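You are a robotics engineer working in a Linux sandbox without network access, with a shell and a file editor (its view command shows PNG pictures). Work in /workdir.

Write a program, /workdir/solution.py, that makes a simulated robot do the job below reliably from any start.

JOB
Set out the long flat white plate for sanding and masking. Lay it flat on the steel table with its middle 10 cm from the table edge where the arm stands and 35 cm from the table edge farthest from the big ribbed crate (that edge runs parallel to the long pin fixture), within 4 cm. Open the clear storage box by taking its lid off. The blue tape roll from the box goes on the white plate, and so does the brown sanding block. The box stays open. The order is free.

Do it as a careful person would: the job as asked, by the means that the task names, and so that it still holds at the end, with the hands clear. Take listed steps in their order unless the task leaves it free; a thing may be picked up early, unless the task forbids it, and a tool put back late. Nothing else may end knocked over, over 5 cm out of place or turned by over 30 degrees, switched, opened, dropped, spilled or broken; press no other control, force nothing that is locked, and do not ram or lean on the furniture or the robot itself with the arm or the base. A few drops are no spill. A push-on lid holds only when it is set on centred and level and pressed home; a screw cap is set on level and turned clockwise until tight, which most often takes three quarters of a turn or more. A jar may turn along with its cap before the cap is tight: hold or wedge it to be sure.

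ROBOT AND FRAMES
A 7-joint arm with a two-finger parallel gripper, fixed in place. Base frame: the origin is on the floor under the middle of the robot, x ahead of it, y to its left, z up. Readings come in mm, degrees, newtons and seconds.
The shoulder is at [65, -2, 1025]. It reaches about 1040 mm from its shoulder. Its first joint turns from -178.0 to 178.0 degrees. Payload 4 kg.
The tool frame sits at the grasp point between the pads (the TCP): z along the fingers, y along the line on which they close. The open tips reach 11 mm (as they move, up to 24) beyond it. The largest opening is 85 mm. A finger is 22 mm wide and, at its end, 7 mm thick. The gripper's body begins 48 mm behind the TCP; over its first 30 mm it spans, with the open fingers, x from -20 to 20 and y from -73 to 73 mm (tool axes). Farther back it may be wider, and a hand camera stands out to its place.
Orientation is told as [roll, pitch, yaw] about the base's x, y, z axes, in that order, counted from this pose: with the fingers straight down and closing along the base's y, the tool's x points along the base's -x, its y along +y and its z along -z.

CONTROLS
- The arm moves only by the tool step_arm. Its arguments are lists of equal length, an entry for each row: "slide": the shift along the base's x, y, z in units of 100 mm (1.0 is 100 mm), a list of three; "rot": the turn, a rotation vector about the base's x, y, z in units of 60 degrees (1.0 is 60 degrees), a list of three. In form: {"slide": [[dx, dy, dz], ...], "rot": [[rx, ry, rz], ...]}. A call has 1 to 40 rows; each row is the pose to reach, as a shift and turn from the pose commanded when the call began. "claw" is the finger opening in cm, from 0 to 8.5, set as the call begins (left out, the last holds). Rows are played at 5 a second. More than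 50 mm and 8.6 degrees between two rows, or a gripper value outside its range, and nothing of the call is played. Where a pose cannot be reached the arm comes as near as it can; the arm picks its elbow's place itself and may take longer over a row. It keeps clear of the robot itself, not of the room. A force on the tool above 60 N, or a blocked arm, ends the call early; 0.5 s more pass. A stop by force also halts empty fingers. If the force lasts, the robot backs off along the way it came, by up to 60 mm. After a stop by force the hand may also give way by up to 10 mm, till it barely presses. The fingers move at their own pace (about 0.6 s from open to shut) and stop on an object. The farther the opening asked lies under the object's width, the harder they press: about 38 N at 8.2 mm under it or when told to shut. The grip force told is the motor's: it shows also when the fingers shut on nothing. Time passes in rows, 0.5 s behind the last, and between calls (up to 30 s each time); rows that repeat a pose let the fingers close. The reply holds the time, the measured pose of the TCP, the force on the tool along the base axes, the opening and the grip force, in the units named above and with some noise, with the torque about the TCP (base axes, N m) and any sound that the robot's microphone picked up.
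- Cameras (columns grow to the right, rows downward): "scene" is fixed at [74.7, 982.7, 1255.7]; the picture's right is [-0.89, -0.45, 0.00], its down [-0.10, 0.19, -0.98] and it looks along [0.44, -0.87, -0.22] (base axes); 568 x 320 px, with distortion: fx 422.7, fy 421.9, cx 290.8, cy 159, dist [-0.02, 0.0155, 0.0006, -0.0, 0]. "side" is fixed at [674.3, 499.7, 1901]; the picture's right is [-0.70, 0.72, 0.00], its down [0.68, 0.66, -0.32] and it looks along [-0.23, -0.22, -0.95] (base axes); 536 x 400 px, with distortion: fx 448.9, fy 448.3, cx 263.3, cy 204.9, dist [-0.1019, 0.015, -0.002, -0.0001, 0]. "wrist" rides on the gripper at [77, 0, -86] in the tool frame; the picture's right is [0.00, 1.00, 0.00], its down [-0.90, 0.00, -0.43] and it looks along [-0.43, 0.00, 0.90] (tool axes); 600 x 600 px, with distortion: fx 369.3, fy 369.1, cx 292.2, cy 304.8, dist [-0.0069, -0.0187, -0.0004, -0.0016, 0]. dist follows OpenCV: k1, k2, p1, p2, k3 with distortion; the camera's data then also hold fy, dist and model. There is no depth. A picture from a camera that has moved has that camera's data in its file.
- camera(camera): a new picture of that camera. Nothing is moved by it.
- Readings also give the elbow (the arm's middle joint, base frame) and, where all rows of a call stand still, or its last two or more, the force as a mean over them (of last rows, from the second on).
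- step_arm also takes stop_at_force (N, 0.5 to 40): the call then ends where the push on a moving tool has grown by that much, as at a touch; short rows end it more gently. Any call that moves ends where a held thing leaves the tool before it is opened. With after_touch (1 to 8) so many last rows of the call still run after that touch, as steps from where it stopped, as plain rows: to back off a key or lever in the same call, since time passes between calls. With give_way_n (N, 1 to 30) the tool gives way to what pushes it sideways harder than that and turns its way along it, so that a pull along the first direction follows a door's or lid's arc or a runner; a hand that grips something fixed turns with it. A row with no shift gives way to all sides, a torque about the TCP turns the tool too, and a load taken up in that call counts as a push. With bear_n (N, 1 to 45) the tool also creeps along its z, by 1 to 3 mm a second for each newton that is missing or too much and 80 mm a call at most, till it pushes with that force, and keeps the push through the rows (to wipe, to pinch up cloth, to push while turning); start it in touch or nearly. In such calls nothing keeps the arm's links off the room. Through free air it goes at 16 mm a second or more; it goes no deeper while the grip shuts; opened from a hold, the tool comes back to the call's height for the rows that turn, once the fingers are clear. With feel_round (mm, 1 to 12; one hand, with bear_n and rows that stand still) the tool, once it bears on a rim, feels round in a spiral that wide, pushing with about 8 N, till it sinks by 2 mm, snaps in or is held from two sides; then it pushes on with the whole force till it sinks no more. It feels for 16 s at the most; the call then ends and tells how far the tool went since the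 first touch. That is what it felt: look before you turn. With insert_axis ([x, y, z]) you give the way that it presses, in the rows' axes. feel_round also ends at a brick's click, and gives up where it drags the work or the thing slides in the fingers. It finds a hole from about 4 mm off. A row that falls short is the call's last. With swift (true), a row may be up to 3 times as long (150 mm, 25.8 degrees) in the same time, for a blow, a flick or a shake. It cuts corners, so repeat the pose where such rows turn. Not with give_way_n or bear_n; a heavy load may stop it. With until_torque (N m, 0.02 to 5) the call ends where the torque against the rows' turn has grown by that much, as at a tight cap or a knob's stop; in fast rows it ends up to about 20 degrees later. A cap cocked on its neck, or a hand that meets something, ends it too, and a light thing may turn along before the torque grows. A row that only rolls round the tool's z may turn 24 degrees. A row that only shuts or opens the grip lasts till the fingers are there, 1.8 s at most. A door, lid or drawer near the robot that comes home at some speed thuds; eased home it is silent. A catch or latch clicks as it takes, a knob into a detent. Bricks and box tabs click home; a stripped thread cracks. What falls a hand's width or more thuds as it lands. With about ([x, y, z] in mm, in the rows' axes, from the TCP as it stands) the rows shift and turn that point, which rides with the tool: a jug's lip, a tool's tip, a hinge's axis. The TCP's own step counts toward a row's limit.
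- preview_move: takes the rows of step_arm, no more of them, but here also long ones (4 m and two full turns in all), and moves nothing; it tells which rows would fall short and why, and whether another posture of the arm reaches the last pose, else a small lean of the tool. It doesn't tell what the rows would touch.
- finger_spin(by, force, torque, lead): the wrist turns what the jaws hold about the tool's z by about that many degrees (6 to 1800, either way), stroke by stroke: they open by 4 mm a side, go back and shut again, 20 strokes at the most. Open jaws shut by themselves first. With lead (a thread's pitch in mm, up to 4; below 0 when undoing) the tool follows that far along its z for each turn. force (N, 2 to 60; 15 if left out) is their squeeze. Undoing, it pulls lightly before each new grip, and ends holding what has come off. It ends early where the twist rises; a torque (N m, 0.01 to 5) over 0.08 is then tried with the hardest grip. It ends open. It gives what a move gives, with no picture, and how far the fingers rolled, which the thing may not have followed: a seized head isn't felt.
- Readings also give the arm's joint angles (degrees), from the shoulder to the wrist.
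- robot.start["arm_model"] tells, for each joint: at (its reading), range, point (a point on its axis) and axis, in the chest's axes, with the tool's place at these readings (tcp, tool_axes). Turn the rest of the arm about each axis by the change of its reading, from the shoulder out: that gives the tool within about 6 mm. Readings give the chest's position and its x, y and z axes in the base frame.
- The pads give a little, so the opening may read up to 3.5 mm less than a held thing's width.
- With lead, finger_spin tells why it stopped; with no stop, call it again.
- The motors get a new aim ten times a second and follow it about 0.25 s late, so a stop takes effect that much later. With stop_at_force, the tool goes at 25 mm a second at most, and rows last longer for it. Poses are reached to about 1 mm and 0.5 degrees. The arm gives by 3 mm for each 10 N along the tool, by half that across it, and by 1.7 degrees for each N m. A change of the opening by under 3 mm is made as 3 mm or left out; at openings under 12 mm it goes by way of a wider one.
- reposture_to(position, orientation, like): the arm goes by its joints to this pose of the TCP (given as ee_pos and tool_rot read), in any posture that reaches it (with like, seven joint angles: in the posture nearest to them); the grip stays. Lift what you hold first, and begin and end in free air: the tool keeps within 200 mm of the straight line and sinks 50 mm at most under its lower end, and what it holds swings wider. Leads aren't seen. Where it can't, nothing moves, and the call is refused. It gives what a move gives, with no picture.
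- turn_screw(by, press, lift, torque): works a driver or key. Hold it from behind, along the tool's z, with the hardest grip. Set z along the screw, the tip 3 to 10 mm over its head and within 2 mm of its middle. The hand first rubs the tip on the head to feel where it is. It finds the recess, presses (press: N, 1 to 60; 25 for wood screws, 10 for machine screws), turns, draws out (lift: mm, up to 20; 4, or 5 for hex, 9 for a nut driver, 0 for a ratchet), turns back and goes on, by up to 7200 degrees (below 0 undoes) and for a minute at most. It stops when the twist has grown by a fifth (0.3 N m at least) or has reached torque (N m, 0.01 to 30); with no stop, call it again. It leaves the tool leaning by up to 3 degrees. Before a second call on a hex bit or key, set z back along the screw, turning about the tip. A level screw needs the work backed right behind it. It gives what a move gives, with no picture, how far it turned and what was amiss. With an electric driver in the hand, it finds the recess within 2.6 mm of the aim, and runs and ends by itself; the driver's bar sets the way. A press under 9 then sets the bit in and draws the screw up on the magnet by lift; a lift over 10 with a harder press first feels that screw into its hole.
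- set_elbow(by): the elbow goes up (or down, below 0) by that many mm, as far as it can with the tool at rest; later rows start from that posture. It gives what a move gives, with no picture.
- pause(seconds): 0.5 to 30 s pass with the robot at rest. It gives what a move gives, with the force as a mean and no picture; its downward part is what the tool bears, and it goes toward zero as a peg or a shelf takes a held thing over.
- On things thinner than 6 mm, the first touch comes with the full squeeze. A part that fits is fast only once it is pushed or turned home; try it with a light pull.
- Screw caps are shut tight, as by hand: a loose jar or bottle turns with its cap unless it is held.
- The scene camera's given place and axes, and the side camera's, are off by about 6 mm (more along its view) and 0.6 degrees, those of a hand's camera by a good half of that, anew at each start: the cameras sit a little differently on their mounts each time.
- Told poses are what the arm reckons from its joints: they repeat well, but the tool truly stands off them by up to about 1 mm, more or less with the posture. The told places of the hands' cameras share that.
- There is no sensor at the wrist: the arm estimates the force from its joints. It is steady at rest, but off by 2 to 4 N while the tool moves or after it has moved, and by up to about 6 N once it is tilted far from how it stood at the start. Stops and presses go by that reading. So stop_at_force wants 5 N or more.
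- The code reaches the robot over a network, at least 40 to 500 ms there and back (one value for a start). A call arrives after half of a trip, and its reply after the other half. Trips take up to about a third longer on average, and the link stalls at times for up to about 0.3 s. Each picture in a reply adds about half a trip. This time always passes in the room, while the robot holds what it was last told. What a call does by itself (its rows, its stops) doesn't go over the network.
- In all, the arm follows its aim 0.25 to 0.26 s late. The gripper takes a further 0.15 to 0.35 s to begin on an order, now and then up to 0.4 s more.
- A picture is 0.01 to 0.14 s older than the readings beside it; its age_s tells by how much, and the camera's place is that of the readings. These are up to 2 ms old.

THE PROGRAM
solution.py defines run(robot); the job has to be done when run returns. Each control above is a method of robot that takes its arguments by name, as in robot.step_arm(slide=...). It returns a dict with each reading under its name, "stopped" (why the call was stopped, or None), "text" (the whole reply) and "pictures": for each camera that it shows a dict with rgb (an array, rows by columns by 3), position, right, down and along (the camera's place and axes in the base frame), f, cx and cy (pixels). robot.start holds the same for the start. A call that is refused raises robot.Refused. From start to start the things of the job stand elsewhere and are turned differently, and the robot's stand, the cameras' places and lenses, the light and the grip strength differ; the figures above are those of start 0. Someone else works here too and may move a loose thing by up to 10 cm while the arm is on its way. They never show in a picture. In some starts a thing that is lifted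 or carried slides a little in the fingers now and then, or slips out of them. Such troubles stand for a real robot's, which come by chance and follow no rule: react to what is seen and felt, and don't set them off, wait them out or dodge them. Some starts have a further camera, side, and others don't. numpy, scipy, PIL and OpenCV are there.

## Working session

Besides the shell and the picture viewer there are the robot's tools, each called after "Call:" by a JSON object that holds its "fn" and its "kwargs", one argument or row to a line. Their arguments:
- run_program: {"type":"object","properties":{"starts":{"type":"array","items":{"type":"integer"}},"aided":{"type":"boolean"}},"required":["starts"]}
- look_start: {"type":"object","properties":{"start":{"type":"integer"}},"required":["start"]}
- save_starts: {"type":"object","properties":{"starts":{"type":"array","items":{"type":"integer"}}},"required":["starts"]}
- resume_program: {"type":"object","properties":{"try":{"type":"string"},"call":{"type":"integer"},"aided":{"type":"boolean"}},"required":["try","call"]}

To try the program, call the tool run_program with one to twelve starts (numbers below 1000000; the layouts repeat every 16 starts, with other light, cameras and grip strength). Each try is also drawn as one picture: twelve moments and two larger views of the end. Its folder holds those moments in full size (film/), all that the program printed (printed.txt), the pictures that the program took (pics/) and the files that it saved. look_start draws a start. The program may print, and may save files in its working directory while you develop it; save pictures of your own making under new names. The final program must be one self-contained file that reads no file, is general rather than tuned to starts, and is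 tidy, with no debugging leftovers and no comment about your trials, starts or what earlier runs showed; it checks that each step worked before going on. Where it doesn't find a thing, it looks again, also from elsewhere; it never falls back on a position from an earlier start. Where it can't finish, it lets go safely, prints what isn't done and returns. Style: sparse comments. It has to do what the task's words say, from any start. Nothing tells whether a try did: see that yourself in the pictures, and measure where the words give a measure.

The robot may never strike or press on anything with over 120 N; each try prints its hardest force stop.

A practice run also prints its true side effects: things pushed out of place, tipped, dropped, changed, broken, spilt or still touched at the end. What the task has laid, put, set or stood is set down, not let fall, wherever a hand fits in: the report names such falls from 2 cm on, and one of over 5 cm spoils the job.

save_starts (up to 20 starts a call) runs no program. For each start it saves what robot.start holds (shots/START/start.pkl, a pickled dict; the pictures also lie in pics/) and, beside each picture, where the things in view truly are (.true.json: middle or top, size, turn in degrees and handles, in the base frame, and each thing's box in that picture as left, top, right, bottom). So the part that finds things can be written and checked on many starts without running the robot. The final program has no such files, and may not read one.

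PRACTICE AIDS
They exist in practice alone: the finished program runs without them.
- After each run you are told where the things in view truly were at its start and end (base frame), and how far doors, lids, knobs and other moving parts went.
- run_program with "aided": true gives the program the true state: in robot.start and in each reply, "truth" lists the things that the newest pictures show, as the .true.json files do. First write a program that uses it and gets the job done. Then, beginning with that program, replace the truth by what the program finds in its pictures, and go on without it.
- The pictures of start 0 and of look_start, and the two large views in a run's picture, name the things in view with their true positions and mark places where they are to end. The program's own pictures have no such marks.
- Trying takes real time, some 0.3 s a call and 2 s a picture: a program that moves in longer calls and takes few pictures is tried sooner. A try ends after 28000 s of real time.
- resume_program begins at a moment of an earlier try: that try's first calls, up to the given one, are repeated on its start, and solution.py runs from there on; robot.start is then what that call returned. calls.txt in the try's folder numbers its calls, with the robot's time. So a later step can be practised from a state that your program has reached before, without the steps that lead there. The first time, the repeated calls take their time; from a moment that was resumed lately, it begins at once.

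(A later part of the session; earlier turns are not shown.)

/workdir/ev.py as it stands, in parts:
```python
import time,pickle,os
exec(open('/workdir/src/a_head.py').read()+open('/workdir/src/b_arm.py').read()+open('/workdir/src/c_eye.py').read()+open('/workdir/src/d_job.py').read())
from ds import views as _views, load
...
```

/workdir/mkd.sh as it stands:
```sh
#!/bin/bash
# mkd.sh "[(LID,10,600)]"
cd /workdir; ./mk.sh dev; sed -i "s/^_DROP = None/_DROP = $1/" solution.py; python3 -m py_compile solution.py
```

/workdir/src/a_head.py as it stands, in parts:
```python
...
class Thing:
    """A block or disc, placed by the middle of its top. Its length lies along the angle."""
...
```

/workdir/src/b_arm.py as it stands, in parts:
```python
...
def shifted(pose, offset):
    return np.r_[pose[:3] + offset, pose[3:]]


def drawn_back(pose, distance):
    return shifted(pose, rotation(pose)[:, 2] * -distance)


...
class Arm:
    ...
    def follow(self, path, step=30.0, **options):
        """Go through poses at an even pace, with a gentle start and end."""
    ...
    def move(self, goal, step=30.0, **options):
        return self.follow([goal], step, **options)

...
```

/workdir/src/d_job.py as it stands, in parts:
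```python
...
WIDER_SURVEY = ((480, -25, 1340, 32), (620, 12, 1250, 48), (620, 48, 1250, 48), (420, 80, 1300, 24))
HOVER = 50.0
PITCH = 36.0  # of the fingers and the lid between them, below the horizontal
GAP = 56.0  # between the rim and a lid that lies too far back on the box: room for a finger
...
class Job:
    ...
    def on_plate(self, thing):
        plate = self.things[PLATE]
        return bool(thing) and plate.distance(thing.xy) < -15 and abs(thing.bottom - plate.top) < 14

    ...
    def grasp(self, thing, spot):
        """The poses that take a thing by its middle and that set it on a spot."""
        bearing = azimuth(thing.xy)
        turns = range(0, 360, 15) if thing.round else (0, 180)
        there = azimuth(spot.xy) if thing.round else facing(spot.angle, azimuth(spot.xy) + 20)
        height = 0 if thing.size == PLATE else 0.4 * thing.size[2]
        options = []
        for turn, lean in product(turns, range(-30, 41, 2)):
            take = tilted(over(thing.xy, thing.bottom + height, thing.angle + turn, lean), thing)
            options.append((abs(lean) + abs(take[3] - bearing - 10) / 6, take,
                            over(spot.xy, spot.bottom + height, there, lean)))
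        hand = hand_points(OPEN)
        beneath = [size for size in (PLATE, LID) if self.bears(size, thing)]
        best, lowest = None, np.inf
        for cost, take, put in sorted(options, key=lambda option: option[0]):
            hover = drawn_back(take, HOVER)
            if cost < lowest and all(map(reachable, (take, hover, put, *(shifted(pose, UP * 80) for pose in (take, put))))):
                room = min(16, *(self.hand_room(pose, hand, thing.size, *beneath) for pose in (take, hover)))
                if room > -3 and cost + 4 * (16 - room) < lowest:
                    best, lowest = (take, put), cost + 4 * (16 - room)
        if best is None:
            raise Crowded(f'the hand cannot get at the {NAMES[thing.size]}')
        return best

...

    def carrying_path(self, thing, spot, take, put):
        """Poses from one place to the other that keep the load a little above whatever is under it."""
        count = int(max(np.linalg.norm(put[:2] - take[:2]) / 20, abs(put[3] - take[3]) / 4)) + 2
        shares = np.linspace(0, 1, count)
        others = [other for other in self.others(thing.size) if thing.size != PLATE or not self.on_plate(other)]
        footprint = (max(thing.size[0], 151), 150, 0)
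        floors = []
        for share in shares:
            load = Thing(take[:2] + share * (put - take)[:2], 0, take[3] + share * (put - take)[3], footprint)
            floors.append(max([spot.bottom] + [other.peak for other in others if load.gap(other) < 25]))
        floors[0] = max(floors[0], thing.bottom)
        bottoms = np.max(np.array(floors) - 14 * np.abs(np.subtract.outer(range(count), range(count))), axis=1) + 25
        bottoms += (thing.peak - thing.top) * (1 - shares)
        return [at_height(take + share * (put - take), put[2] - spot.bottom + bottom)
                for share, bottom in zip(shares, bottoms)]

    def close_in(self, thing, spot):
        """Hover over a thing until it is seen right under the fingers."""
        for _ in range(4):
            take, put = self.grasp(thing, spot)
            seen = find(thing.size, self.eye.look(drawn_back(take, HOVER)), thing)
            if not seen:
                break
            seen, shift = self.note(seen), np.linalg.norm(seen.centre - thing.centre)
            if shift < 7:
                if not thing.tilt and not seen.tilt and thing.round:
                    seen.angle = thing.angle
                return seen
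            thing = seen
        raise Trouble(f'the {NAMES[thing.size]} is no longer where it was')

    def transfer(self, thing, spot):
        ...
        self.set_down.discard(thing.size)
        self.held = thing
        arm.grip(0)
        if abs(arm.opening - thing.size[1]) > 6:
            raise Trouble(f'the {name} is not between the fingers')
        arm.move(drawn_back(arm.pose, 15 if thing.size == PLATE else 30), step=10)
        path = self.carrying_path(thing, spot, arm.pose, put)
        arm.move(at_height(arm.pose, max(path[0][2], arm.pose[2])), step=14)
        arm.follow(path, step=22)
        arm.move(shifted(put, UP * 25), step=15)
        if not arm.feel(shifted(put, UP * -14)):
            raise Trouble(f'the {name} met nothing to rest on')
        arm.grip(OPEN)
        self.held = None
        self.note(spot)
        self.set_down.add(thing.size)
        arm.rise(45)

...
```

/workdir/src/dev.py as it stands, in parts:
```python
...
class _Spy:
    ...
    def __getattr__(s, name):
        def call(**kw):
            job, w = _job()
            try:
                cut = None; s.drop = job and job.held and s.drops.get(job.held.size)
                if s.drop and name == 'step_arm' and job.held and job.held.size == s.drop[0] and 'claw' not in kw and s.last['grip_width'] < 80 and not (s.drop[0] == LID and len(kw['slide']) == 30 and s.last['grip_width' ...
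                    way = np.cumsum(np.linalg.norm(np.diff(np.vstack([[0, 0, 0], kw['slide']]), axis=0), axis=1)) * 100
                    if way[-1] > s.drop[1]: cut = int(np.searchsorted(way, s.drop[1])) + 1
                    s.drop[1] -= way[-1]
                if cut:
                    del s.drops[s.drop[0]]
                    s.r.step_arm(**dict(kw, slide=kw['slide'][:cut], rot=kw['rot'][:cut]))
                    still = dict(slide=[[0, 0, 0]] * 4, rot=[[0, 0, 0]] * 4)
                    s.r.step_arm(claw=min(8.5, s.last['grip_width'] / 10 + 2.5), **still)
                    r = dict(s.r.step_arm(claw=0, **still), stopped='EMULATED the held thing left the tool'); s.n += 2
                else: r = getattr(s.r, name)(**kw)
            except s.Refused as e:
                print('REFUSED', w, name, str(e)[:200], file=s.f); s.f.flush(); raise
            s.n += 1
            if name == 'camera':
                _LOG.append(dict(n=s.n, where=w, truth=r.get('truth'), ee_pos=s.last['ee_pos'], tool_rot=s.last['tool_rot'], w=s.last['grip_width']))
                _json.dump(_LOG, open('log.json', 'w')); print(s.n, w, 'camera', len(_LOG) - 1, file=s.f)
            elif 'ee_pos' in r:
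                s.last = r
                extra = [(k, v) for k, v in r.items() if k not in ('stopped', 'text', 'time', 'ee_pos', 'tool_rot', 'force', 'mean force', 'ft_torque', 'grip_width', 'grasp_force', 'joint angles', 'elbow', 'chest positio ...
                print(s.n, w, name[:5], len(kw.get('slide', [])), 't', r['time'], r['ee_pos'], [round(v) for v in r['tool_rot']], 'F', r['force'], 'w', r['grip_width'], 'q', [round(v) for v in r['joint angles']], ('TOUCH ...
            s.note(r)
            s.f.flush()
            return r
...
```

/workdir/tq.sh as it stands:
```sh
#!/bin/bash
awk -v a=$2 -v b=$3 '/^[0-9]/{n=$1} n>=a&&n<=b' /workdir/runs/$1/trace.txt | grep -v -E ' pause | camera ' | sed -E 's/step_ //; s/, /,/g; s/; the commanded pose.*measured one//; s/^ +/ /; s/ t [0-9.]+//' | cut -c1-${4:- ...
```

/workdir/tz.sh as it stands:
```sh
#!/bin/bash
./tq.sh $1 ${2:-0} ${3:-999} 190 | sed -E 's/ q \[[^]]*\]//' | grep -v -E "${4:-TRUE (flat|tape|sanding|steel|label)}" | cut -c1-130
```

```bash
cd /workdir && cat ed.py && cat > e3.py <<'EOF'
from ed import *
f = 'src/d_job.py'
s = open(f).read()
a = s.index('    def carrying_path(')
b = s.index('    def close_in(')
s = s[:a] + '''    def carrying_path(self, thing, spot, take, put):
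        """Poses that keep the load a little above whatever is under it, ending just above the spot."""
        count = int(max(np.linalg.norm(put[:2] - take[:2]) / 20, abs(put[3] - take[3]) / 4)) + 2
        shares = np.linspace(0, 1, count)
        poses = take + np.outer(shares, put - take)
        others = [other for other in self.others(thing.size) if thing.size != PLATE or not self.on_plate(other)]
        floors = np.full(count, spot.bottom)
        floors[0] = max(spot.bottom, thing.bottom)
        for (index, pose), other, (outline, above) in product(enumerate(poses), others, ((thing.size, 0), HAND_OUTLINE)):
            if Thing(pose[:2], 0, pose[3], outline).gap(other) < 22:
                floors[index] = max(floors[index], other.peak - above)
        bottoms = np.max(floors - 22 * np.abs(np.subtract.outer(range(count), range(count))), axis=1) + LIFT
        bottoms += (thing.peak - thing.top) * (1 - shares)
        return [*map(at_height, poses, bottoms + put[2] - spot.bottom), shifted(put, UP * LIFT)]

''' + s[b:]
s = s.replace('''        arm.follow(path, step=22)
        arm.move(shifted(put, UP * 25), step=15)
''', '''        arm.follow(path)
''')
s = s.replace('''HOVER = 50.0
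''', '''HOVER, LIFT = 50.0, 24.0
HAND_OUTLINE = ((151.0, 150.0, 0.0), 30.0)  # of its wide parts, and how far above a load's bottom they begin
''')
s = s.replace('''            hover = drawn_back(take, HOVER)
            if cost < lowest and all(map(reachable, (take, hover, put, *(shifted(pose, UP * 80) for pose in (take, put))))):
''', '''            hover = drawn_back(take, HOVER)
            poses = take, hover, shifted(take, UP * 80), put, shifted(put, UP * 80)
            if cost < lowest and all(map(reachable, poses)):
''')
open(f, 'w').write(s)
EOF
python3 e3.py && ./mkd.sh "[(TAPE,85,200)]" && awk 'length>120{print FILENAME": "FNR": "length}' src/[abcd]_*.py
```

```text
import sys
def sub(f,*pairs):
    p='/workdir/src/'+f;s=open(p).read()
    for a,b in zip(pairs[::2],pairs[1::2]):
        assert s.count(a)==1,(f,s.count(a),a)
        s=s.replace(a,b)
    open(p,'w').write(s)
def between(f,a,b,new):
    p='/workdir/src/'+f;s=open(p).read()
    assert s.count(a)==1,(f,s.count(a),a)
    i=s.index(a);j=s.index(b,i+1) if b else len(s)
    open(p,'w').write(s[:i]+new+s[j:])
src/d_job.py: 265: 121
```

Call:
{"fn": "run_program", "kwargs": {
  "starts": [0,1,3,5,6,8,10,14],
  "aided": true
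}}

```text
start 0: the program ran to its end; ended at 302 s after 150 calls; force stops 0; side effects: none; picture: runs/028_start0/film.png
truly, at the start (base frame, mm): flat white plate middle [620.0, 206.0, 1038.0], turned 180.0 degrees; bare table strip top [370.0, 245.0, 900.0], turned 180.0 degrees; clear storage box middle [642.0, 211.0, 963.0], turned -174.0 degrees; tape roll middle [651.0, 319.0, 990.0], turned 180.0 degrees; sanding block middle [360.0, 226.0, 933.0], turned 180.0 degrees; steel parts dish middle [360.0, 226.0, 921.0], turned 180.0 degrees
truly, at the end (base frame, mm): flat white plate middle [345.0, 500.0, 903.0], turned -115.0 degrees; bare table strip top [370.0, 245.0, 900.0], turned 180.0 degrees; clear storage box middle [643.0, 210.0, 963.0], turned -174.0 degrees; tape roll middle [370.0, 551.0, 918.0], turned 24.0 degrees; sanding block middle [315.0, 432.0, 921.0], turned -115.0 degrees; steel parts dish middle [360.0, 226.0, 921.0], turned 180.0 degrees; sealed pack of bushes middle [631.0, 317.0, 941.0], turned -174.0 degrees; sealed pack of bushes middle [643.0, 211.0, 947.0], turned -174.0 degrees
Interrupted: EMULATED the held thing left the tool
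Done.

start 1: the program ran to its end; ended at 891 s after 378 calls; force stops 0; side effects: blue tape tipped; picture: runs/028_start1/film.png
truly, at the start (base frame, mm): flat white plate middle [620.0, 232.0, 1038.0], turned 180.0 degrees; bare table strip top [370.0, 295.0, 900.0], turned 180.0 degrees; clear storage box middle [642.0, 237.0, 963.0], turned -174.0 degrees; tape roll middle [651.0, 345.0, 990.0], turned 180.0 degrees; sanding block middle [360.0, 252.0, 933.0], turned 180.0 degrees
truly, at the end (base frame, mm): flat white plate middle [343.0, 547.0, 903.0], turned -60.0 degrees; bare table strip top [370.0, 295.0, 900.0], turned 180.0 degrees; clear storage box middle [642.0, 237.0, 963.0], turned -174.0 degrees; tape roll middle [577.0, 359.0, 1014.0], turned 179.0 degrees; sanding block middle [382.0, 479.0, 921.0], turned -61.0 degrees; steel parts dish middle [360.0, 252.0, 921.0], turned 180.0 degrees; sealed pack of bushes middle [631.0, 344.0, 941.0], turned -174.0 degrees; storage box lid middle [567.0, 651.0, 908.0], turned -170.0 degrees; sealed pack of bushes middle [643.0, 237.0, 947.0], turned -174.0 degrees
Interrupted: EMULATED the held thing left the tool
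Interrupted: the tape roll was not found
Interrupted: the tape roll was not found
Interrupted: the tape roll was not found
Interrupted: the tape roll was not found
Interrupted: the tape roll was not found
Interrupted: the tape roll was not found
Interrupted: the tape roll was not found
Not done: putting the tape roll on the plate

start 3: the program ran to its end; ended at 331 s after 144 calls; force stops 0; side effects: none; picture: runs/028_start3/film.png
truly, at the start (base frame, mm): flat white plate middle [664.0, 180.0, 1038.0], turned 180.0 degrees; bare table strip top [370.0, 345.0, 900.0], turned 180.0 degrees; clear storage box middle [686.0, 185.0, 963.0], turned -174.0 degrees; tape roll middle [695.0, 293.0, 990.0], turned 180.0 degrees; sanding block middle [404.0, 200.0, 933.0], turned 180.0 degrees; steel parts dish middle [404.0, 200.0, 921.0], turned 180.0 degrees; storage box lid middle [686.0, 185.0, 1026.0], turned -174.0 degrees; label roll middle [720.0, 104.0, 960.0], turned -174.0 degrees
truly, at the end (base frame, mm): flat white plate middle [342.0, 598.0, 903.0], turned -90.0 degrees; bare table strip top [370.0, 345.0, 900.0], turned 180.0 degrees; clear storage box middle [687.0, 185.0, 963.0], turned -174.0 degrees; tape roll middle [343.0, 655.0, 918.0], turned 155.0 degrees; sanding block middle [343.0, 522.0, 921.0], turned -90.0 degrees; steel parts dish middle [404.0, 200.0, 921.0], turned 180.0 degrees; storage box lid middle [625.0, 618.0, 908.0], turned -170.0 degrees; sealed pack of bushes middle [675.0, 292.0, 941.0], turned -174.0 degrees
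Interrupted: EMULATED the held thing left the tool
Done.

start 5: the program ran to its end; ended at 322 s after 144 calls; force stops 0; side effects: none; picture: runs/028_start5/film.png
truly, at the start (base frame, mm): flat white plate middle [638.0, 130.0, 1038.0], turned 180.0 degrees; bare table strip top [420.0, 295.0, 900.0], turned 180.0 degrees; clear storage box middle [660.0, 135.0, 963.0], turned -174.0 degrees; tape roll middle [669.0, 243.0, 990.0], turned 180.0 degrees; sanding block middle [378.0, 150.0, 933.0], turned 180.0 degrees; steel parts dish middle [378.0, 150.0, 921.0], turned 180.0 degrees; storage box lid middle [660.0, 135.0, 1026.0], turned -174.0 degrees; sealed pack of bushes middle [660.0, 135.0, 947.0], turned -174.0 degrees; label roll middle [694.0, 54.0, 960.0], turned -174.0 degrees; sealed pack of bushes middle [649.0, 242.0, 941.0], turned -174.0 degrees
truly, at the end (base frame, mm): flat white plate middle [395.0, 551.0, 903.0], turned -90.0 degrees; bare table strip top [420.0, 295.0, 900.0], turned 180.0 degrees; clear storage box middle [661.0, 135.0, 963.0], turned -174.0 degrees; tape roll middle [397.0, 609.0, 918.0], turned 98.0 degrees; sanding block middle [398.0, 477.0, 921.0], turned -90.0 degrees; steel parts dish middle [378.0, 151.0, 921.0], turned 180.0 degrees; storage box lid middle [654.0, 573.0, 908.0], turned -170.0 degrees; sealed pack of bushes middle [649.0, 242.0, 941.0], turned -174.0 degrees; sealed pack of bushes middle [661.0, 135.0, 947.0], turned -174.0 degrees
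Interrupted: EMULATED the held thing left the tool
Done.

start 6: the program ran to its end; ended at 297 s after 144 calls; force stops 0; side effects: blue tape tipped; picture: runs/028_start6/film.png
truly, at the start (base frame, mm): flat white plate middle [620.0, 120.0, 1038.0], turned 180.0 degrees; bare table strip top [370.0, 245.0, 900.0], turned 180.0 degrees; clear storage box middle [642.0, 125.0, 963.0], turned -174.0 degrees; tape roll middle [651.0, 233.0, 990.0], turned 180.0 degrees; sanding block middle [360.0, 140.0, 933.0], turned 180.0 degrees; steel parts dish middle [360.0, 140.0, 921.0], turned 180.0 degrees; storage box lid middle [642.0, 125.0, 1026.0], turned -174.0 degrees; sealed pack of bushes middle [631.0, 232.0, 941.0], turned -174.0 degrees; sealed pack of bushes middle [642.0, 125.0, 947.0], turned -174.0 degrees; label roll middle [676.0, 44.0, 960.0], turned -174.0 degrees
truly, at the end (base frame, mm): flat white plate middle [341.0, 502.0, 903.0], turned -90.0 degrees; bare table strip top [370.0, 245.0, 900.0], turned 180.0 degrees; clear storage box middle [643.0, 124.0, 963.0], turned -174.0 degrees; tape roll middle [340.0, 559.0, 918.0], turned 35.0 degrees; sanding block middle [340.0, 428.0, 921.0], turned -90.0 degrees; steel parts dish middle [360.0, 140.0, 921.0], turned 180.0 degrees; sealed pack of bushes middle [631.0, 231.0, 941.0], turned -174.0 degrees; storage box lid middle [637.0, 570.0, 908.0], turned 180.0 degrees
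Interrupted: EMULATED the held thing left the tool
Done.

start 8: the program ran to its end; ended at 829 s after 378 calls; force stops 0; side effects: blue tape tipped; picture: runs/028_start8/film.png
truly, at the start (base frame, mm): flat white plate middle [670.0, 61.0, 1038.0], turned 180.0 degrees; bare table strip top [420.0, 295.0, 900.0], turned 180.0 degrees; clear storage box middle [692.0, 66.0, 963.0], turned -174.0 degrees; tape roll middle [701.0, 174.0, 990.0], turned 180.0 degrees; sanding block middle [410.0, 81.0, 933.0], turned 180.0 degrees; steel parts dish middle [410.0, 81.0, 921.0], turned 180.0 degrees
truly, at the end (base frame, mm): flat white plate middle [391.0, 550.0, 903.0], turned -90.0 degrees; bare table strip top [420.0, 295.0, 900.0], turned 180.0 degrees; clear storage box middle [692.0, 66.0, 963.0], turned -174.0 degrees; tape roll middle [670.0, 199.0, 1014.0], turned -180.0 degrees; sanding block middle [390.0, 476.0, 921.0], turned -90.0 degrees; storage box lid middle [708.0, 513.0, 908.0], turned -180.0 degrees; steel parts dish middle [410.0, 81.0, 921.0], turned 180.0 degrees; sealed pack of bushes middle [681.0, 173.0, 941.0], turned -174.0 degrees
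Interrupted: EMULATED the held thing left the tool
Interrupted: the tape roll was not found
Interrupted: the tape roll was not found
Interrupted: the tape roll was not found
Interrupted: the tape roll was not found
Interrupted: the tape roll was not found
Interrupted: the tape roll was not found
Interrupted: the tape roll was not found
Not done: putting the tape roll on the plate

start 10: the program ran to its end; ended at 366 s after 168 calls; force stops 0; side effects: blue tape was dropped, not set down; picture: runs/028_start10/film.png
truly, at the start (base frame, mm): flat white plate middle [738.0, 130.0, 1038.0], turned 180.0 degrees; bare table strip top [420.0, 295.0, 900.0], turned 180.0 degrees; clear storage box middle [760.0, 135.0, 963.0], turned -174.0 degrees; tape roll middle [769.0, 243.0, 990.0], turned 180.0 degrees; sanding block middle [478.0, 150.0, 933.0], turned 180.0 degrees; steel parts dish middle [478.0, 150.0, 921.0], turned 180.0 degrees; storage box lid middle [760.0, 135.0, 1026.0], turned -174.0 degrees
truly, at the end (base frame, mm): flat white plate middle [390.0, 548.0, 903.0], turned -90.0 degrees; bare table strip top [420.0, 295.0, 900.0], turned 180.0 degrees; clear storage box middle [761.0, 135.0, 963.0], turned -174.0 degrees; tape roll middle [718.0, 261.0, 990.0], turned 178.0 degrees; sanding block middle [390.0, 472.0, 921.0], turned -90.0 degrees; steel parts dish middle [478.0, 150.0, 921.0], turned -180.0 degrees; storage box lid middle [646.0, 568.0, 908.0], turned -180.0 degrees
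Interrupted: EMULATED the held thing left the tool
Interrupted: the hand cannot get at the tape roll
Interrupted: the hand cannot get at the tape roll
Interrupted: the hand cannot get at the tape roll
Interrupted: the hand cannot get at the tape roll
Interrupted: the hand cannot get at the tape roll
Interrupted: the hand cannot get at the tape roll
Interrupted: the hand cannot get at the tape roll
Not done: putting the tape roll on the plate

start 14: the program ran to its end; ended at 313 s after 144 calls; force stops 0; side effects: blue tape tipped; picture: runs/028_start14/film.png
truly, at the start (base frame, mm): flat white plate middle [620.0, 47.0, 1038.0], turned 180.0 degrees; bare table strip top [370.0, 245.0, 900.0], turned 180.0 degrees; clear storage box middle [642.0, 52.0, 963.0], turned -174.0 degrees; tape roll middle [651.0, 160.0, 990.0], turned 180.0 degrees; sanding block middle [360.0, 67.0, 933.0], turned 180.0 degrees; steel parts dish middle [360.0, 67.0, 921.0], turned 180.0 degrees; storage box lid middle [642.0, 52.0, 1026.0], turned -174.0 degrees; sealed pack of bushes middle [642.0, 52.0, 947.0], turned -174.0 degrees; label roll middle [676.0, -29.0, 960.0], turned -174.0 degrees; sealed pack of bushes middle [631.0, 159.0, 941.0], turned -174.0 degrees
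truly, at the end (base frame, mm): flat white plate middle [343.0, 495.0, 903.0], turned -90.0 degrees; bare table strip top [370.0, 245.0, 900.0], turned 180.0 degrees; clear storage box middle [643.0, 52.0, 963.0], turned -174.0 degrees; tape roll middle [344.0, 551.0, 918.0], turned -44.0 degrees; sanding block middle [344.0, 419.0, 921.0], turned -90.0 degrees; steel parts dish middle [360.0, 67.0, 921.0], turned 180.0 degrees; storage box lid middle [661.0, 499.0, 908.0], turned -180.0 degrees; sealed pack of bushes middle [631.0, 159.0, 941.0], turned -174.0 degrees
Interrupted: EMULATED the held thing left the tool
Done.
```

```bash
cd /workdir && for s in 0 1 3 5 6 8 10 14; do echo "== $s"; grep -E "EMULATED|TRUE tape" runs/028_start$s/trace.txt | sed -E 's/ q \[[^]]*\]//; s/ F \[[^]]*\]//; s/EMULATED.*/EMU/' | grep -A1 EMU | cut -c1-120; done; echo; echo real slips; grep -l "left the tool" runs/*/trace.txt | while read f; do grep -A3 "row [0-9]*: the held thing left" $f | grep -E "left the|TRUE" | sed -E 's/ q \[[^]]*\]//; s/ F \[[^]]*\]//; s/: the held.*//; s/stopped in//; s/step_//; s/^ +//' | tr '\n' ' ' | sed -E "s/([0-9]+ [a-z_]+:[0-9]+)/\n$(basename $(dirname $f)) \1/g" | cut -c1-200; done | grep -v '^$' | head -60
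```

```text
== 0
83 transfer:977 step_ 17 t 185.0 [562.3, 381.7, 1073.3] [0, 16, -118] w 0.0 EMU
      TRUE tape roll (491.0, 628.0, 921.0) -47.0 15
== 1
83 transfer:977 step_ 18 t 195.0 [574.5, 386.5, 1074.3] [0, 22, -121] w 0.0 EMU
      TRUE tape roll (577.0, 359.0, 1014.0) 179.0 90
== 3
83 transfer:977 step_ 21 t 208.5 [648.0, 322.6, 1073.8] [0, 22, -123] w 0.0 EMU
      TRUE tape roll (656.0, 314.0, 990.0) -176.0 0
== 5
83 transfer:977 step_ 20 t 206.5 [595.8, 323.0, 1074.1] [0, 22, -122] w 0.0 EMU
      TRUE tape roll (696.0, 482.0, 929.0) 85.0 0
== 6
83 transfer:977 step_ 19 t 188.2 [565.7, 309.7, 1073.7] [0, 18, -122] w 0.0 EMU
      TRUE tape roll (465.0, 446.0, 912.0) -1.0 180
== 8
83 transfer:977 step_ 22 t 184.6 [645.9, 235.0, 1076.7] [0, 19, -120] w 0.0 EMU
      TRUE tape roll (674.0, 227.0, 1037.0) -179.0 6
== 10
83 transfer:977 step_ 22 t 200.9 [719.3, 265.7, 1074.6] [0, 28, -122] w 0.0 EMU
      TRUE tape roll (718.0, 261.0, 990.0) 178.0 0
== 14
83 transfer:977 step_ 21 t 203.2 [571.0, 238.1, 1073.9] [0, 26, -122] w 0.0 EMU
      TRUE tape roll (602.0, 490.0, 929.0) -52.0 180

real slips
011_start4 28 lay_plate:443  6 t 38.2 [620.8, 54.9, 1074.3] [0, 0, 180] w 63.7  row 6 
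011_start7 105 put_on_plate:529  19 t 197.0 [333.6, 469.9, 1010.7] [0, 0, -109] w 6.4  row 15 TRUE sanding block (329.0, 429.0, 921.0) -120.0 0 
012_start5 6 run:608  4 t 123.2 [567.3, 561.9, 941.7] [53, 0, -80] w 0.0  row 4 TRUE storage box lid (700.0, 584.0, 908.0) -170.0 0 
013_start11 107 put_on_plate:528  19 t 204.1 [350.3, 389.7, 1011.9] [0, 0, -103] w 10.8  row 16 TRUE sanding block (358.0, 354.0, 921.0) -114.0 0 
013_start12 57 open_box:479  9 t 95.5 [521.5, 644.9, 1106.8] [54, 0, -70] w 0.0  row 7 TRUE storage box lid (521.0, 673.0, 912.0) -147.0 1 
013_start9 53 open_box:474  7 t 89.1 [579.1, 253.3, 1185.7] [54, 0, -84] w 0.0  row 5 TRUE storage box lid (694.0, 266.0, 1026.0) -175.0 0 
014_start15 28 lay_plate:453  6 t 40.6 [620.6, 193.9, 1073.7] [0, 0, 180] w 65.5  row 6 
014_start25 29 lay_plate:454  20 t 51.4 [521.4, 374.3, 1073.8] [0, 8, -149] w 4.8  row 8 TRUE flat white plate (544.0, 351.0, 1038.0) -155.0 0 
016_start12 28 transfer:937  6 t 66.4 [620.4, 214.7, 1079.8] [0, 2, -180] w 25.2  row 6 
016_start12 48 transfer:938  26 t 94.5 [567.6, 288.2, 1081.1] [0, 2, -162] w 21.9  row 6 TRUE flat white plate (603.0, 237.0, 1038.0) -174.0 0 
016_start27 111 let_go:1054  36 t 307.6 [526.1, 118.5, 1047.0] [57, -2, -83] w 0.0  row 14 TRUE storage box lid (663.0, 137.0, 1033.0) -172.0 3 
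016_start4 28 transfer:937  3 t 62.5 [620.5, 54.5, 1070.4] [0, 0, 180] w 65.7  row 3 
016_start4 117 transfer:937  7 t 231.1 [360.8, 75.4, 989.2] [0, 0, -180] w 50.8  row 7 TRUE sanding block (360.0, 75.0, 934.0) 180.0 3 
016_start7 99 transfer:938  20 t 224.9 [341.9, 521.8, 975.8] [0, 0, -90] w 50.8  row 20 TRUE sanding block (339.0, 495.0, 921.0) -98.0 0 
016_start9 77 transfer:938  24 t 167.8 [513.1, 495.5, 1073.8] [0, 14, -118] w 15.7  row 11 TRUE tape roll (602.0, 462.0, 920.0) 68.0 13 
24   10 t 127.1 [661.1, 262.6, 1186.1] [39, 0, -85] w 0.0  row 8 TRUE storage box lid (782.0, 271.0, 994.0) -173.0 44 
022_start13 53 transfer:965  20 t 120.5 [438.3, 427.2, 1069.3] [0, 0, -122] w 65.5  row 11 TRUE flat white plate (402.0, 449.0, 903.0) -140.0 0 TRUE sanding block (361.0, 208.0, 935.0) -176.0 2 
022_start13 74 transfer:965  12 t 165.2 [342.6, 553.5, 950.8] [0, 0, -90] w 25.5  row 12 TRUE flat white plate (348.0, 542.0, 903.0) -95.0 0 
022_start13 122 release:1116  36 t 270.4 [516.8, 300.2, 1153.6] [54, 0, -83] w 0.0  row 13 TRUE storage box lid (615.0, 315.0, 1032.0) -176.0 3 
180 <lambda>:1123  7 t 427.0 [352.4, 469.1, 977.3] [0, 0, -105] w 0.0  row 4 
023_start13 30 transfer:965  12 t 200.2 [341.9, 551.6, 952.0] [0, 0, -90] w 25.5  row 12 TRUE flat white plate (350.0, 538.0, 903.0) -95.0 0 
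023_start13 125 transfer:965  19 t 416.9 [343.2, 478.1, 977.1] [0, 0, -90] w 51.1  row 19 TRUE sanding block (344.0, 476.0, 921.0) -91.0 0 
024_start9 29 transfer:964  6 t 240.4 [343.3, 600.2, 974.0] [0, 0, -90] w 25.6  row 6 TRUE flat white plate (343.0, 599.0, 903.0) -90.0 0 
026_start82 31 transfer:976  25 t 62.3 [514.7, 381.2, 1072.3] [0, 8, -134] w 30.0  row 10 TRUE flat white plate (551.0, 348.0, 1038.0) -149.0 0 
```

```bash
cd /workdir && ./tz.sh 024_start9 22 52 "TRUE (tape|sanding|steel|label|storage|clear)" | head -44; head -3 runs/024_start9/calls.txt; wc -l runs/024_start9/calls.txt; cat > solution.py <<'EOF'
def run(robot):
    r = robot.start
    print(r.get('time'), r.get('ee_pos'), r.get('grip_width'), r.get('stopped'))
EOF
```

```text
22 transfer:946 4 [342.6,601.6,928.2] [0,0,-90] F [0.0,1.7,1.2] w 85.1  
23 transfer:947 7 [342.7,601.2,910.5] [0,0,-90] F [-0.6,1.7,3.3] w 85.1 TOUCH 
24 transfer:953 1 [342.6,601.1,913.9] [0,0,-90] F [0.8,0.0,1.4] w 85.1  
 FIND plate 1 342,602,905 a90 s0 b0 q0.72 err -1,1,-1 tilt 0 0.2s
27 transfer:959 3 [342.5,601.3,914.4] [0,0,-90] F [0.7,0.6,1.5] w 76.0  
28 transfer:962 2 [343.4,600.3,929.5] [0,0,-90] F [1.1,0.3,-6.5] w 76.0  
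 TRUE flat white plate (344.0,600.0,918.0) -90.0 0
29 transfer:964 6 [343.3,600.2,974.0] [0,0,-90] F [0.5,0.9,1.2] w 25.6 stopped in row 6: the held thing left the tool 
 TRUE flat white plate (343.0,599.0,903.0) -90.0 0
30 release:1113 3 [341.6,600.9,973.0] [0,0,-90] F [1.5,0.9,1.3] w 0.0  
31 <lambda>:1123 7 [342.0,600.6,1017.5] [0,0,-90] F [0.1,0.2,0.7] w 0.0  
32 stand_off:1102 9 [257.1,419.2,1210.4] [0,0,-90] F [0.8,2.2,-0.6] w 0.0  
33 stand_off:1103 3 [257.1,419.6,1210.1] [0,0,-90] F [0.4,2.2,-0.2] w 85.1  
34 stand_off:1104 repos 0 [264.2,434.2,1299.8] [0,24,-115] F [-1.5,3.4,-1.0] w 85.1  
35 seek:779 8 [321.1,552.8,1128.7] [0,18,-116] F [-0.9,3.0,-0.2] w 85.1  
 FIND plate 1 343,600,905 a91 s0 b0 q0.91 err 0,1,-1 tilt 0 0.2s
38 close_in:930 11 [317.2,546.1,1100.0] [0,0,-89] F [1.3,1.0,1.5] w 85.1  
39 close_in:930 16 [343.8,599.7,959.2] [0,0,-90] F [-0.5,1.8,2.3] w 85.1  
 FIND plate 1 342,600,905 a91 s0 b0 q0.90 err -1,1,-1 tilt 0 0.4s
42 transfer:946 4 [342.3,600.9,929.5] [0,0,-90] F [1.3,2.1,0.7] w 85.1  
43 transfer:947 7 [343.1,600.3,910.7] [0,0,-89] F [0.5,0.4,2.0] w 85.1 TOUCH 
44 transfer:953 1 [343.4,600.3,913.9] [0,0,-89] F [0.5,1.5,1.1] w 85.1  
 FIND plate 1 343,600,906 a91 s0 b0 q0.74 err -0,1,0 tilt 0 0.2s
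47 transfer:959 3 [343.4,600.2,914.1] [0,0,-89] F [0.7,1.4,2.6] w 76.0  
48 transfer:962 2 [343.1,600.3,928.1] [0,0,-89] F [1.0,1.4,-6.4] w 76.0  
 TRUE flat white plate (343.0,599.0,917.0) -90.0 0
49 transfer:964 6 [343.1,600.9,978.7] [0,0,-89] F [-0.5,0.9,-5.6] w 76.0  
 TRUE flat white plate (343.0,600.0,968.0) -90.0 0
50 transfer:965 1 [341.7,601.1,978.9] [0,0,-90] F [-0.3,2.3,-4.8] w 76.0  
51 transfer:966 3 [342.1,600.4,935.0] [0,0,-90] F [0.6,1.2,-3.7] w 76.0  
 TRUE flat white plate (342.0,600.0,924.0) -91.0 0
52 transfer:967 10 [342.0,601.0,914.1] [0,0,-90] F [0.3,0.8,-2.5] w 76.0 TOUCH 
 TRUE flat white plate (342.0,600.0,903.0) -90.0 0
1 1.3 s step_arm
2 9.3 s reposture_to
3 10.1 s step_arm
241 runs/024_start9/calls.txt
```

```bash
cd /workdir && grep -n -E " (239|240|241)\.[0-9] s" runs/024_start9/calls.txt; ls runs/024_start9; cat runs/024_start9/printed.txt
```

```text
110:110 240.4 s step_arm
calls.txt
film
film.png
log.json
pics
printed.txt
solution.py
trace.txt
dev: box from truth
Interrupted: stopped in row 6: the held thing left the tool; the commanded pose is now the measured one
Interrupted: the arm fell short of a pose
Interrupted: the hand cannot get at the tape roll
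Done.
```

Call:
{"fn": "resume_program", "kwargs": {
  "try": "024_start9",
  "call": 110,
  "aided": true
}}

```text
start 9: the program ran to its end; ended at 241 s after 0 calls; force stops 0; side effects: white plate is still touched; blue tape was dropped, not set down; picture: runs/029_start9/film.png
truly, at the start (base frame, mm): flat white plate middle [620.0, 255.0, 1038.0], turned 180.0 degrees; bare table strip top [370.0, 345.0, 900.0], turned 180.0 degrees; clear storage box middle [642.0, 260.0, 963.0], turned -174.0 degrees; tape roll middle [651.0, 368.0, 990.0], turned 180.0 degrees; sanding block middle [360.0, 275.0, 933.0], turned 180.0 degrees; steel parts dish middle [360.0, 275.0, 921.0], turned 180.0 degrees; storage box lid middle [642.0, 260.0, 1026.0], turned -174.0 degrees; label roll middle [676.0, 179.0, 960.0], turned -174.0 degrees; sealed pack of bushes middle [642.0, 260.0, 947.0], turned -174.0 degrees
truly, at the end (base frame, mm): flat white plate middle [343.0, 601.0, 967.0], turned -90.0 degrees; clear storage box middle [654.0, 226.0, 963.0], turned -171.0 degrees; tape roll middle [601.0, 462.0, 920.0], turned 67.0 degrees; sanding block middle [360.0, 275.0, 933.0], turned 180.0 degrees; storage box lid middle [589.0, 694.0, 908.0], turned -160.0 degrees; steel parts dish middle [360.0, 275.0, 921.0], turned 180.0 degrees; sealed pack of bushes middle [635.0, 337.0, 941.0], turned -171.0 degrees
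241.1 [342.6, 600.9, 977.8] 76.0 None
```

```bash
cd /workdir && cat pv.py; for s in 1 8 10; do grep -E "camera|FIND" runs/028_start$s/trace.txt | awk '$1+0>84 || /FIND tape/' | sed -n 4,16p | tr '\n' ';' | cut -c1-700; echo; done
```

```text
# pv.py run idx... : montage of wrist pictures by call number
import sys,json,glob,cv2,numpy as np
d='/workdir/runs/'+sys.argv[1];L=json.load(open(d+'/log.json'));F=sorted(glob.glob(d+'/pics/*_wrist.png'),key=lambda f:int(f.split('/')[-1].split('_')[0]))[-len(L):]
ims=[]
for a in sys.argv[2:]:
    i=min(range(len(L)),key=lambda k:abs(L[k]['n']-int(a)));im=cv2.resize(cv2.imread(F[i]),(420,420),interpolation=cv2.INTER_AREA);cv2.putText(im,str(L[i]['n']),(5,20),0,.6,(0,0,255),2);ims.append(im)
while len(ims)%3 and len(ims)>3: ims.append(ims[0]*0)
cv2.imwrite('/workdir/v/pv.png',np.vstack([np.hstack(ims[i:i+3]) for i in range(0,len(ims),3)]))
91 seek:788 camera 14;      FIND tape roll 1 None 7.1s;94 seek:794 camera 15;97 seek:794 camera 16;      FIND tape roll 2 None 9.5s;100 seek:798 camera 17;103 seek:798 camera 18;106 seek:798 camera 19;109 seek:798 camera 20;      FIND tape roll 4 None 15.0s;      FIND tape roll 4 None 10.5s;112 seek:798 camera 21;115 seek:798 camera 22;

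91 seek:788 camera 14;      FIND tape roll 1 None 1.9s;94 seek:794 camera 15;97 seek:794 camera 16;      FIND tape roll 2 None 8.8s;100 seek:798 camera 17;103 seek:798 camera 18;106 seek:798 camera 19;109 seek:798 camera 20;      FIND tape roll 4 None 15.9s;      FIND tape roll 4 None 11.2s;112 seek:798 camera 21;115 seek:798 camera 22;

91 seek:788 camera 14;      FIND tape roll 1 718,261,1000 a4 s0 b0 q1.07 err 0,-0,-2 tilt 0 0.3s;98 seek:788 camera 15;      FIND tape roll 1 718,260,999 a4 s0 b0 q1.08 err 0,-1,-3 tilt 0 0.5s;105 seek:788 camera 16;      FIND tape roll 1 719,260,1000 a12 s0 b0 q1.06 err 1,-1,-2 tilt 0 0.4s;112 seek:788 camera 17;      FIND tape roll 1 718,260,999 a22 s0 b0 q1.07 err 0,-1,-3 tilt 0 0.3s;119 seek:788 camera 18;      FIND tape roll 1 718,260,1000 a21 s0 b0 q1.07 err 0,-1,-2 tilt 0 0.2s;126 seek:788 camera 19;      FIND tape roll 1 719,261,999 a21 s0 b0 q1.07 err 1,-0,-3 tilt 0 0.6s;133 seek:788 camera 20;
```

```bash
cd /workdir && python3 pv.py 028_start1 91 94 97 && cp v/pv.png v/a.png && python3 pv.py 028_start8 91 94 97 && cp v/pv.png v/b.png && python3 -c "
import cv2,numpy as np
cv2.imwrite('v/pv.png',np.vstack([cv2.imread('v/a.png'),cv2.imread('v/b.png')]))"; cat ev.py t9.py
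```

```text
import time,pickle,os
exec(open('/workdir/src/a_head.py').read()+open('/workdir/src/b_arm.py').read()+open('/workdir/src/c_eye.py').read()+open('/workdir/src/d_job.py').read())
from ds import views as _views, load
from mont import mont
class Run:
    def __init__(s,name,n=4):
        s.name=name;s.log=_views(name);s.v={}
        vs=[View(load(l['file']),l['w']) for l in s.log[:n]]
        s.err=mount_error(vs);s.neutral=np.median([view.colours[:300, :, :2] for view in vs], axis=(0, 1, 2))
    def __getitem__(s,i):
        if i not in s.v:
            l=s.log[i];v=View(load(l['file']),l['w']);v.mount(s.err);v.mask_hand();v.neutral=s.neutral;s.v[i]=v
        return s.v[i]
    def true(s,i,name):
        for l in s.log[i::-1]+s.log[i:]:
            if name in l['T']: return l['T'][name]
def draw(view,things=(),mask=False):
    im=view.rgb[...,::-1].clip(0,255).astype(np.uint8).copy()
    if mask: im[view.free==0]=im[view.free==0]//2+[0,0,80]
    for t,col in things:
        if t is None: continue
        r=direction(np.arange(0,360,7.5)).T
        if not t.round: r=r/np.abs(r).max(1,keepdims=True)
        P=t.centre+np.c_[r*t.size[:2]/2,np.zeros(len(r))]@t.frame.T
        cv2.polylines(im,[(view.project(P).clip(-3000,3000)*8).astype(np.int32)],True,col,1,cv2.LINE_AA,3)
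    return im
RUNS=['010_start0','011_start1','013_start2','011_start3','011_start4','013_start5','011_start6','011_start7','011_start8','013_start9','013_start10','013_start11','013_start12','014_start13','014_start14','014_start20','014_start23','014_start28']

def flat(view,T,hx,hy,k=3):
    gx,gy=np.meshgrid(np.arange(-hx,hx,1/k),np.arange(-hy,hy,1/k))
    P=T.centre+np.dstack([gx,gy,0*gx])@T.frame.T
    px=view.project(P).astype(np.float32)
    return cv2.remap(view.rgb,px[...,0],px[...,1],cv2.INTER_CUBIC)[...,::-1].clip(0,255).astype(np.uint8).copy()
def truth(r,i,name,size,turn=0):
    t=r.true(i,name);return Thing(np.array(t['centre'][:2],float),t['foot_top_z'][1],t['yaw']+turn,size)
exec(open('ev.py').read())
r=Run('022_start0')
ns=[l['n'] for l in r.log]
for group in ([142],[145,148],[160],[164],[171],[174,177]):
    vs=[r[min(range(len(ns)),key=lambda k:abs(ns[k]-n))] for n in group]
    t0=time.time();f=find(TAPE,vs);T=Thing(np.array([591,348.]),1020,12,TAPE,9,58)
    print(group,f and (f.centre.round(),round(f.tilt),round(merit(f,vs),2)),round(merit(fit(T,vs,6),vs),2),round(time.time()-t0,1))
```

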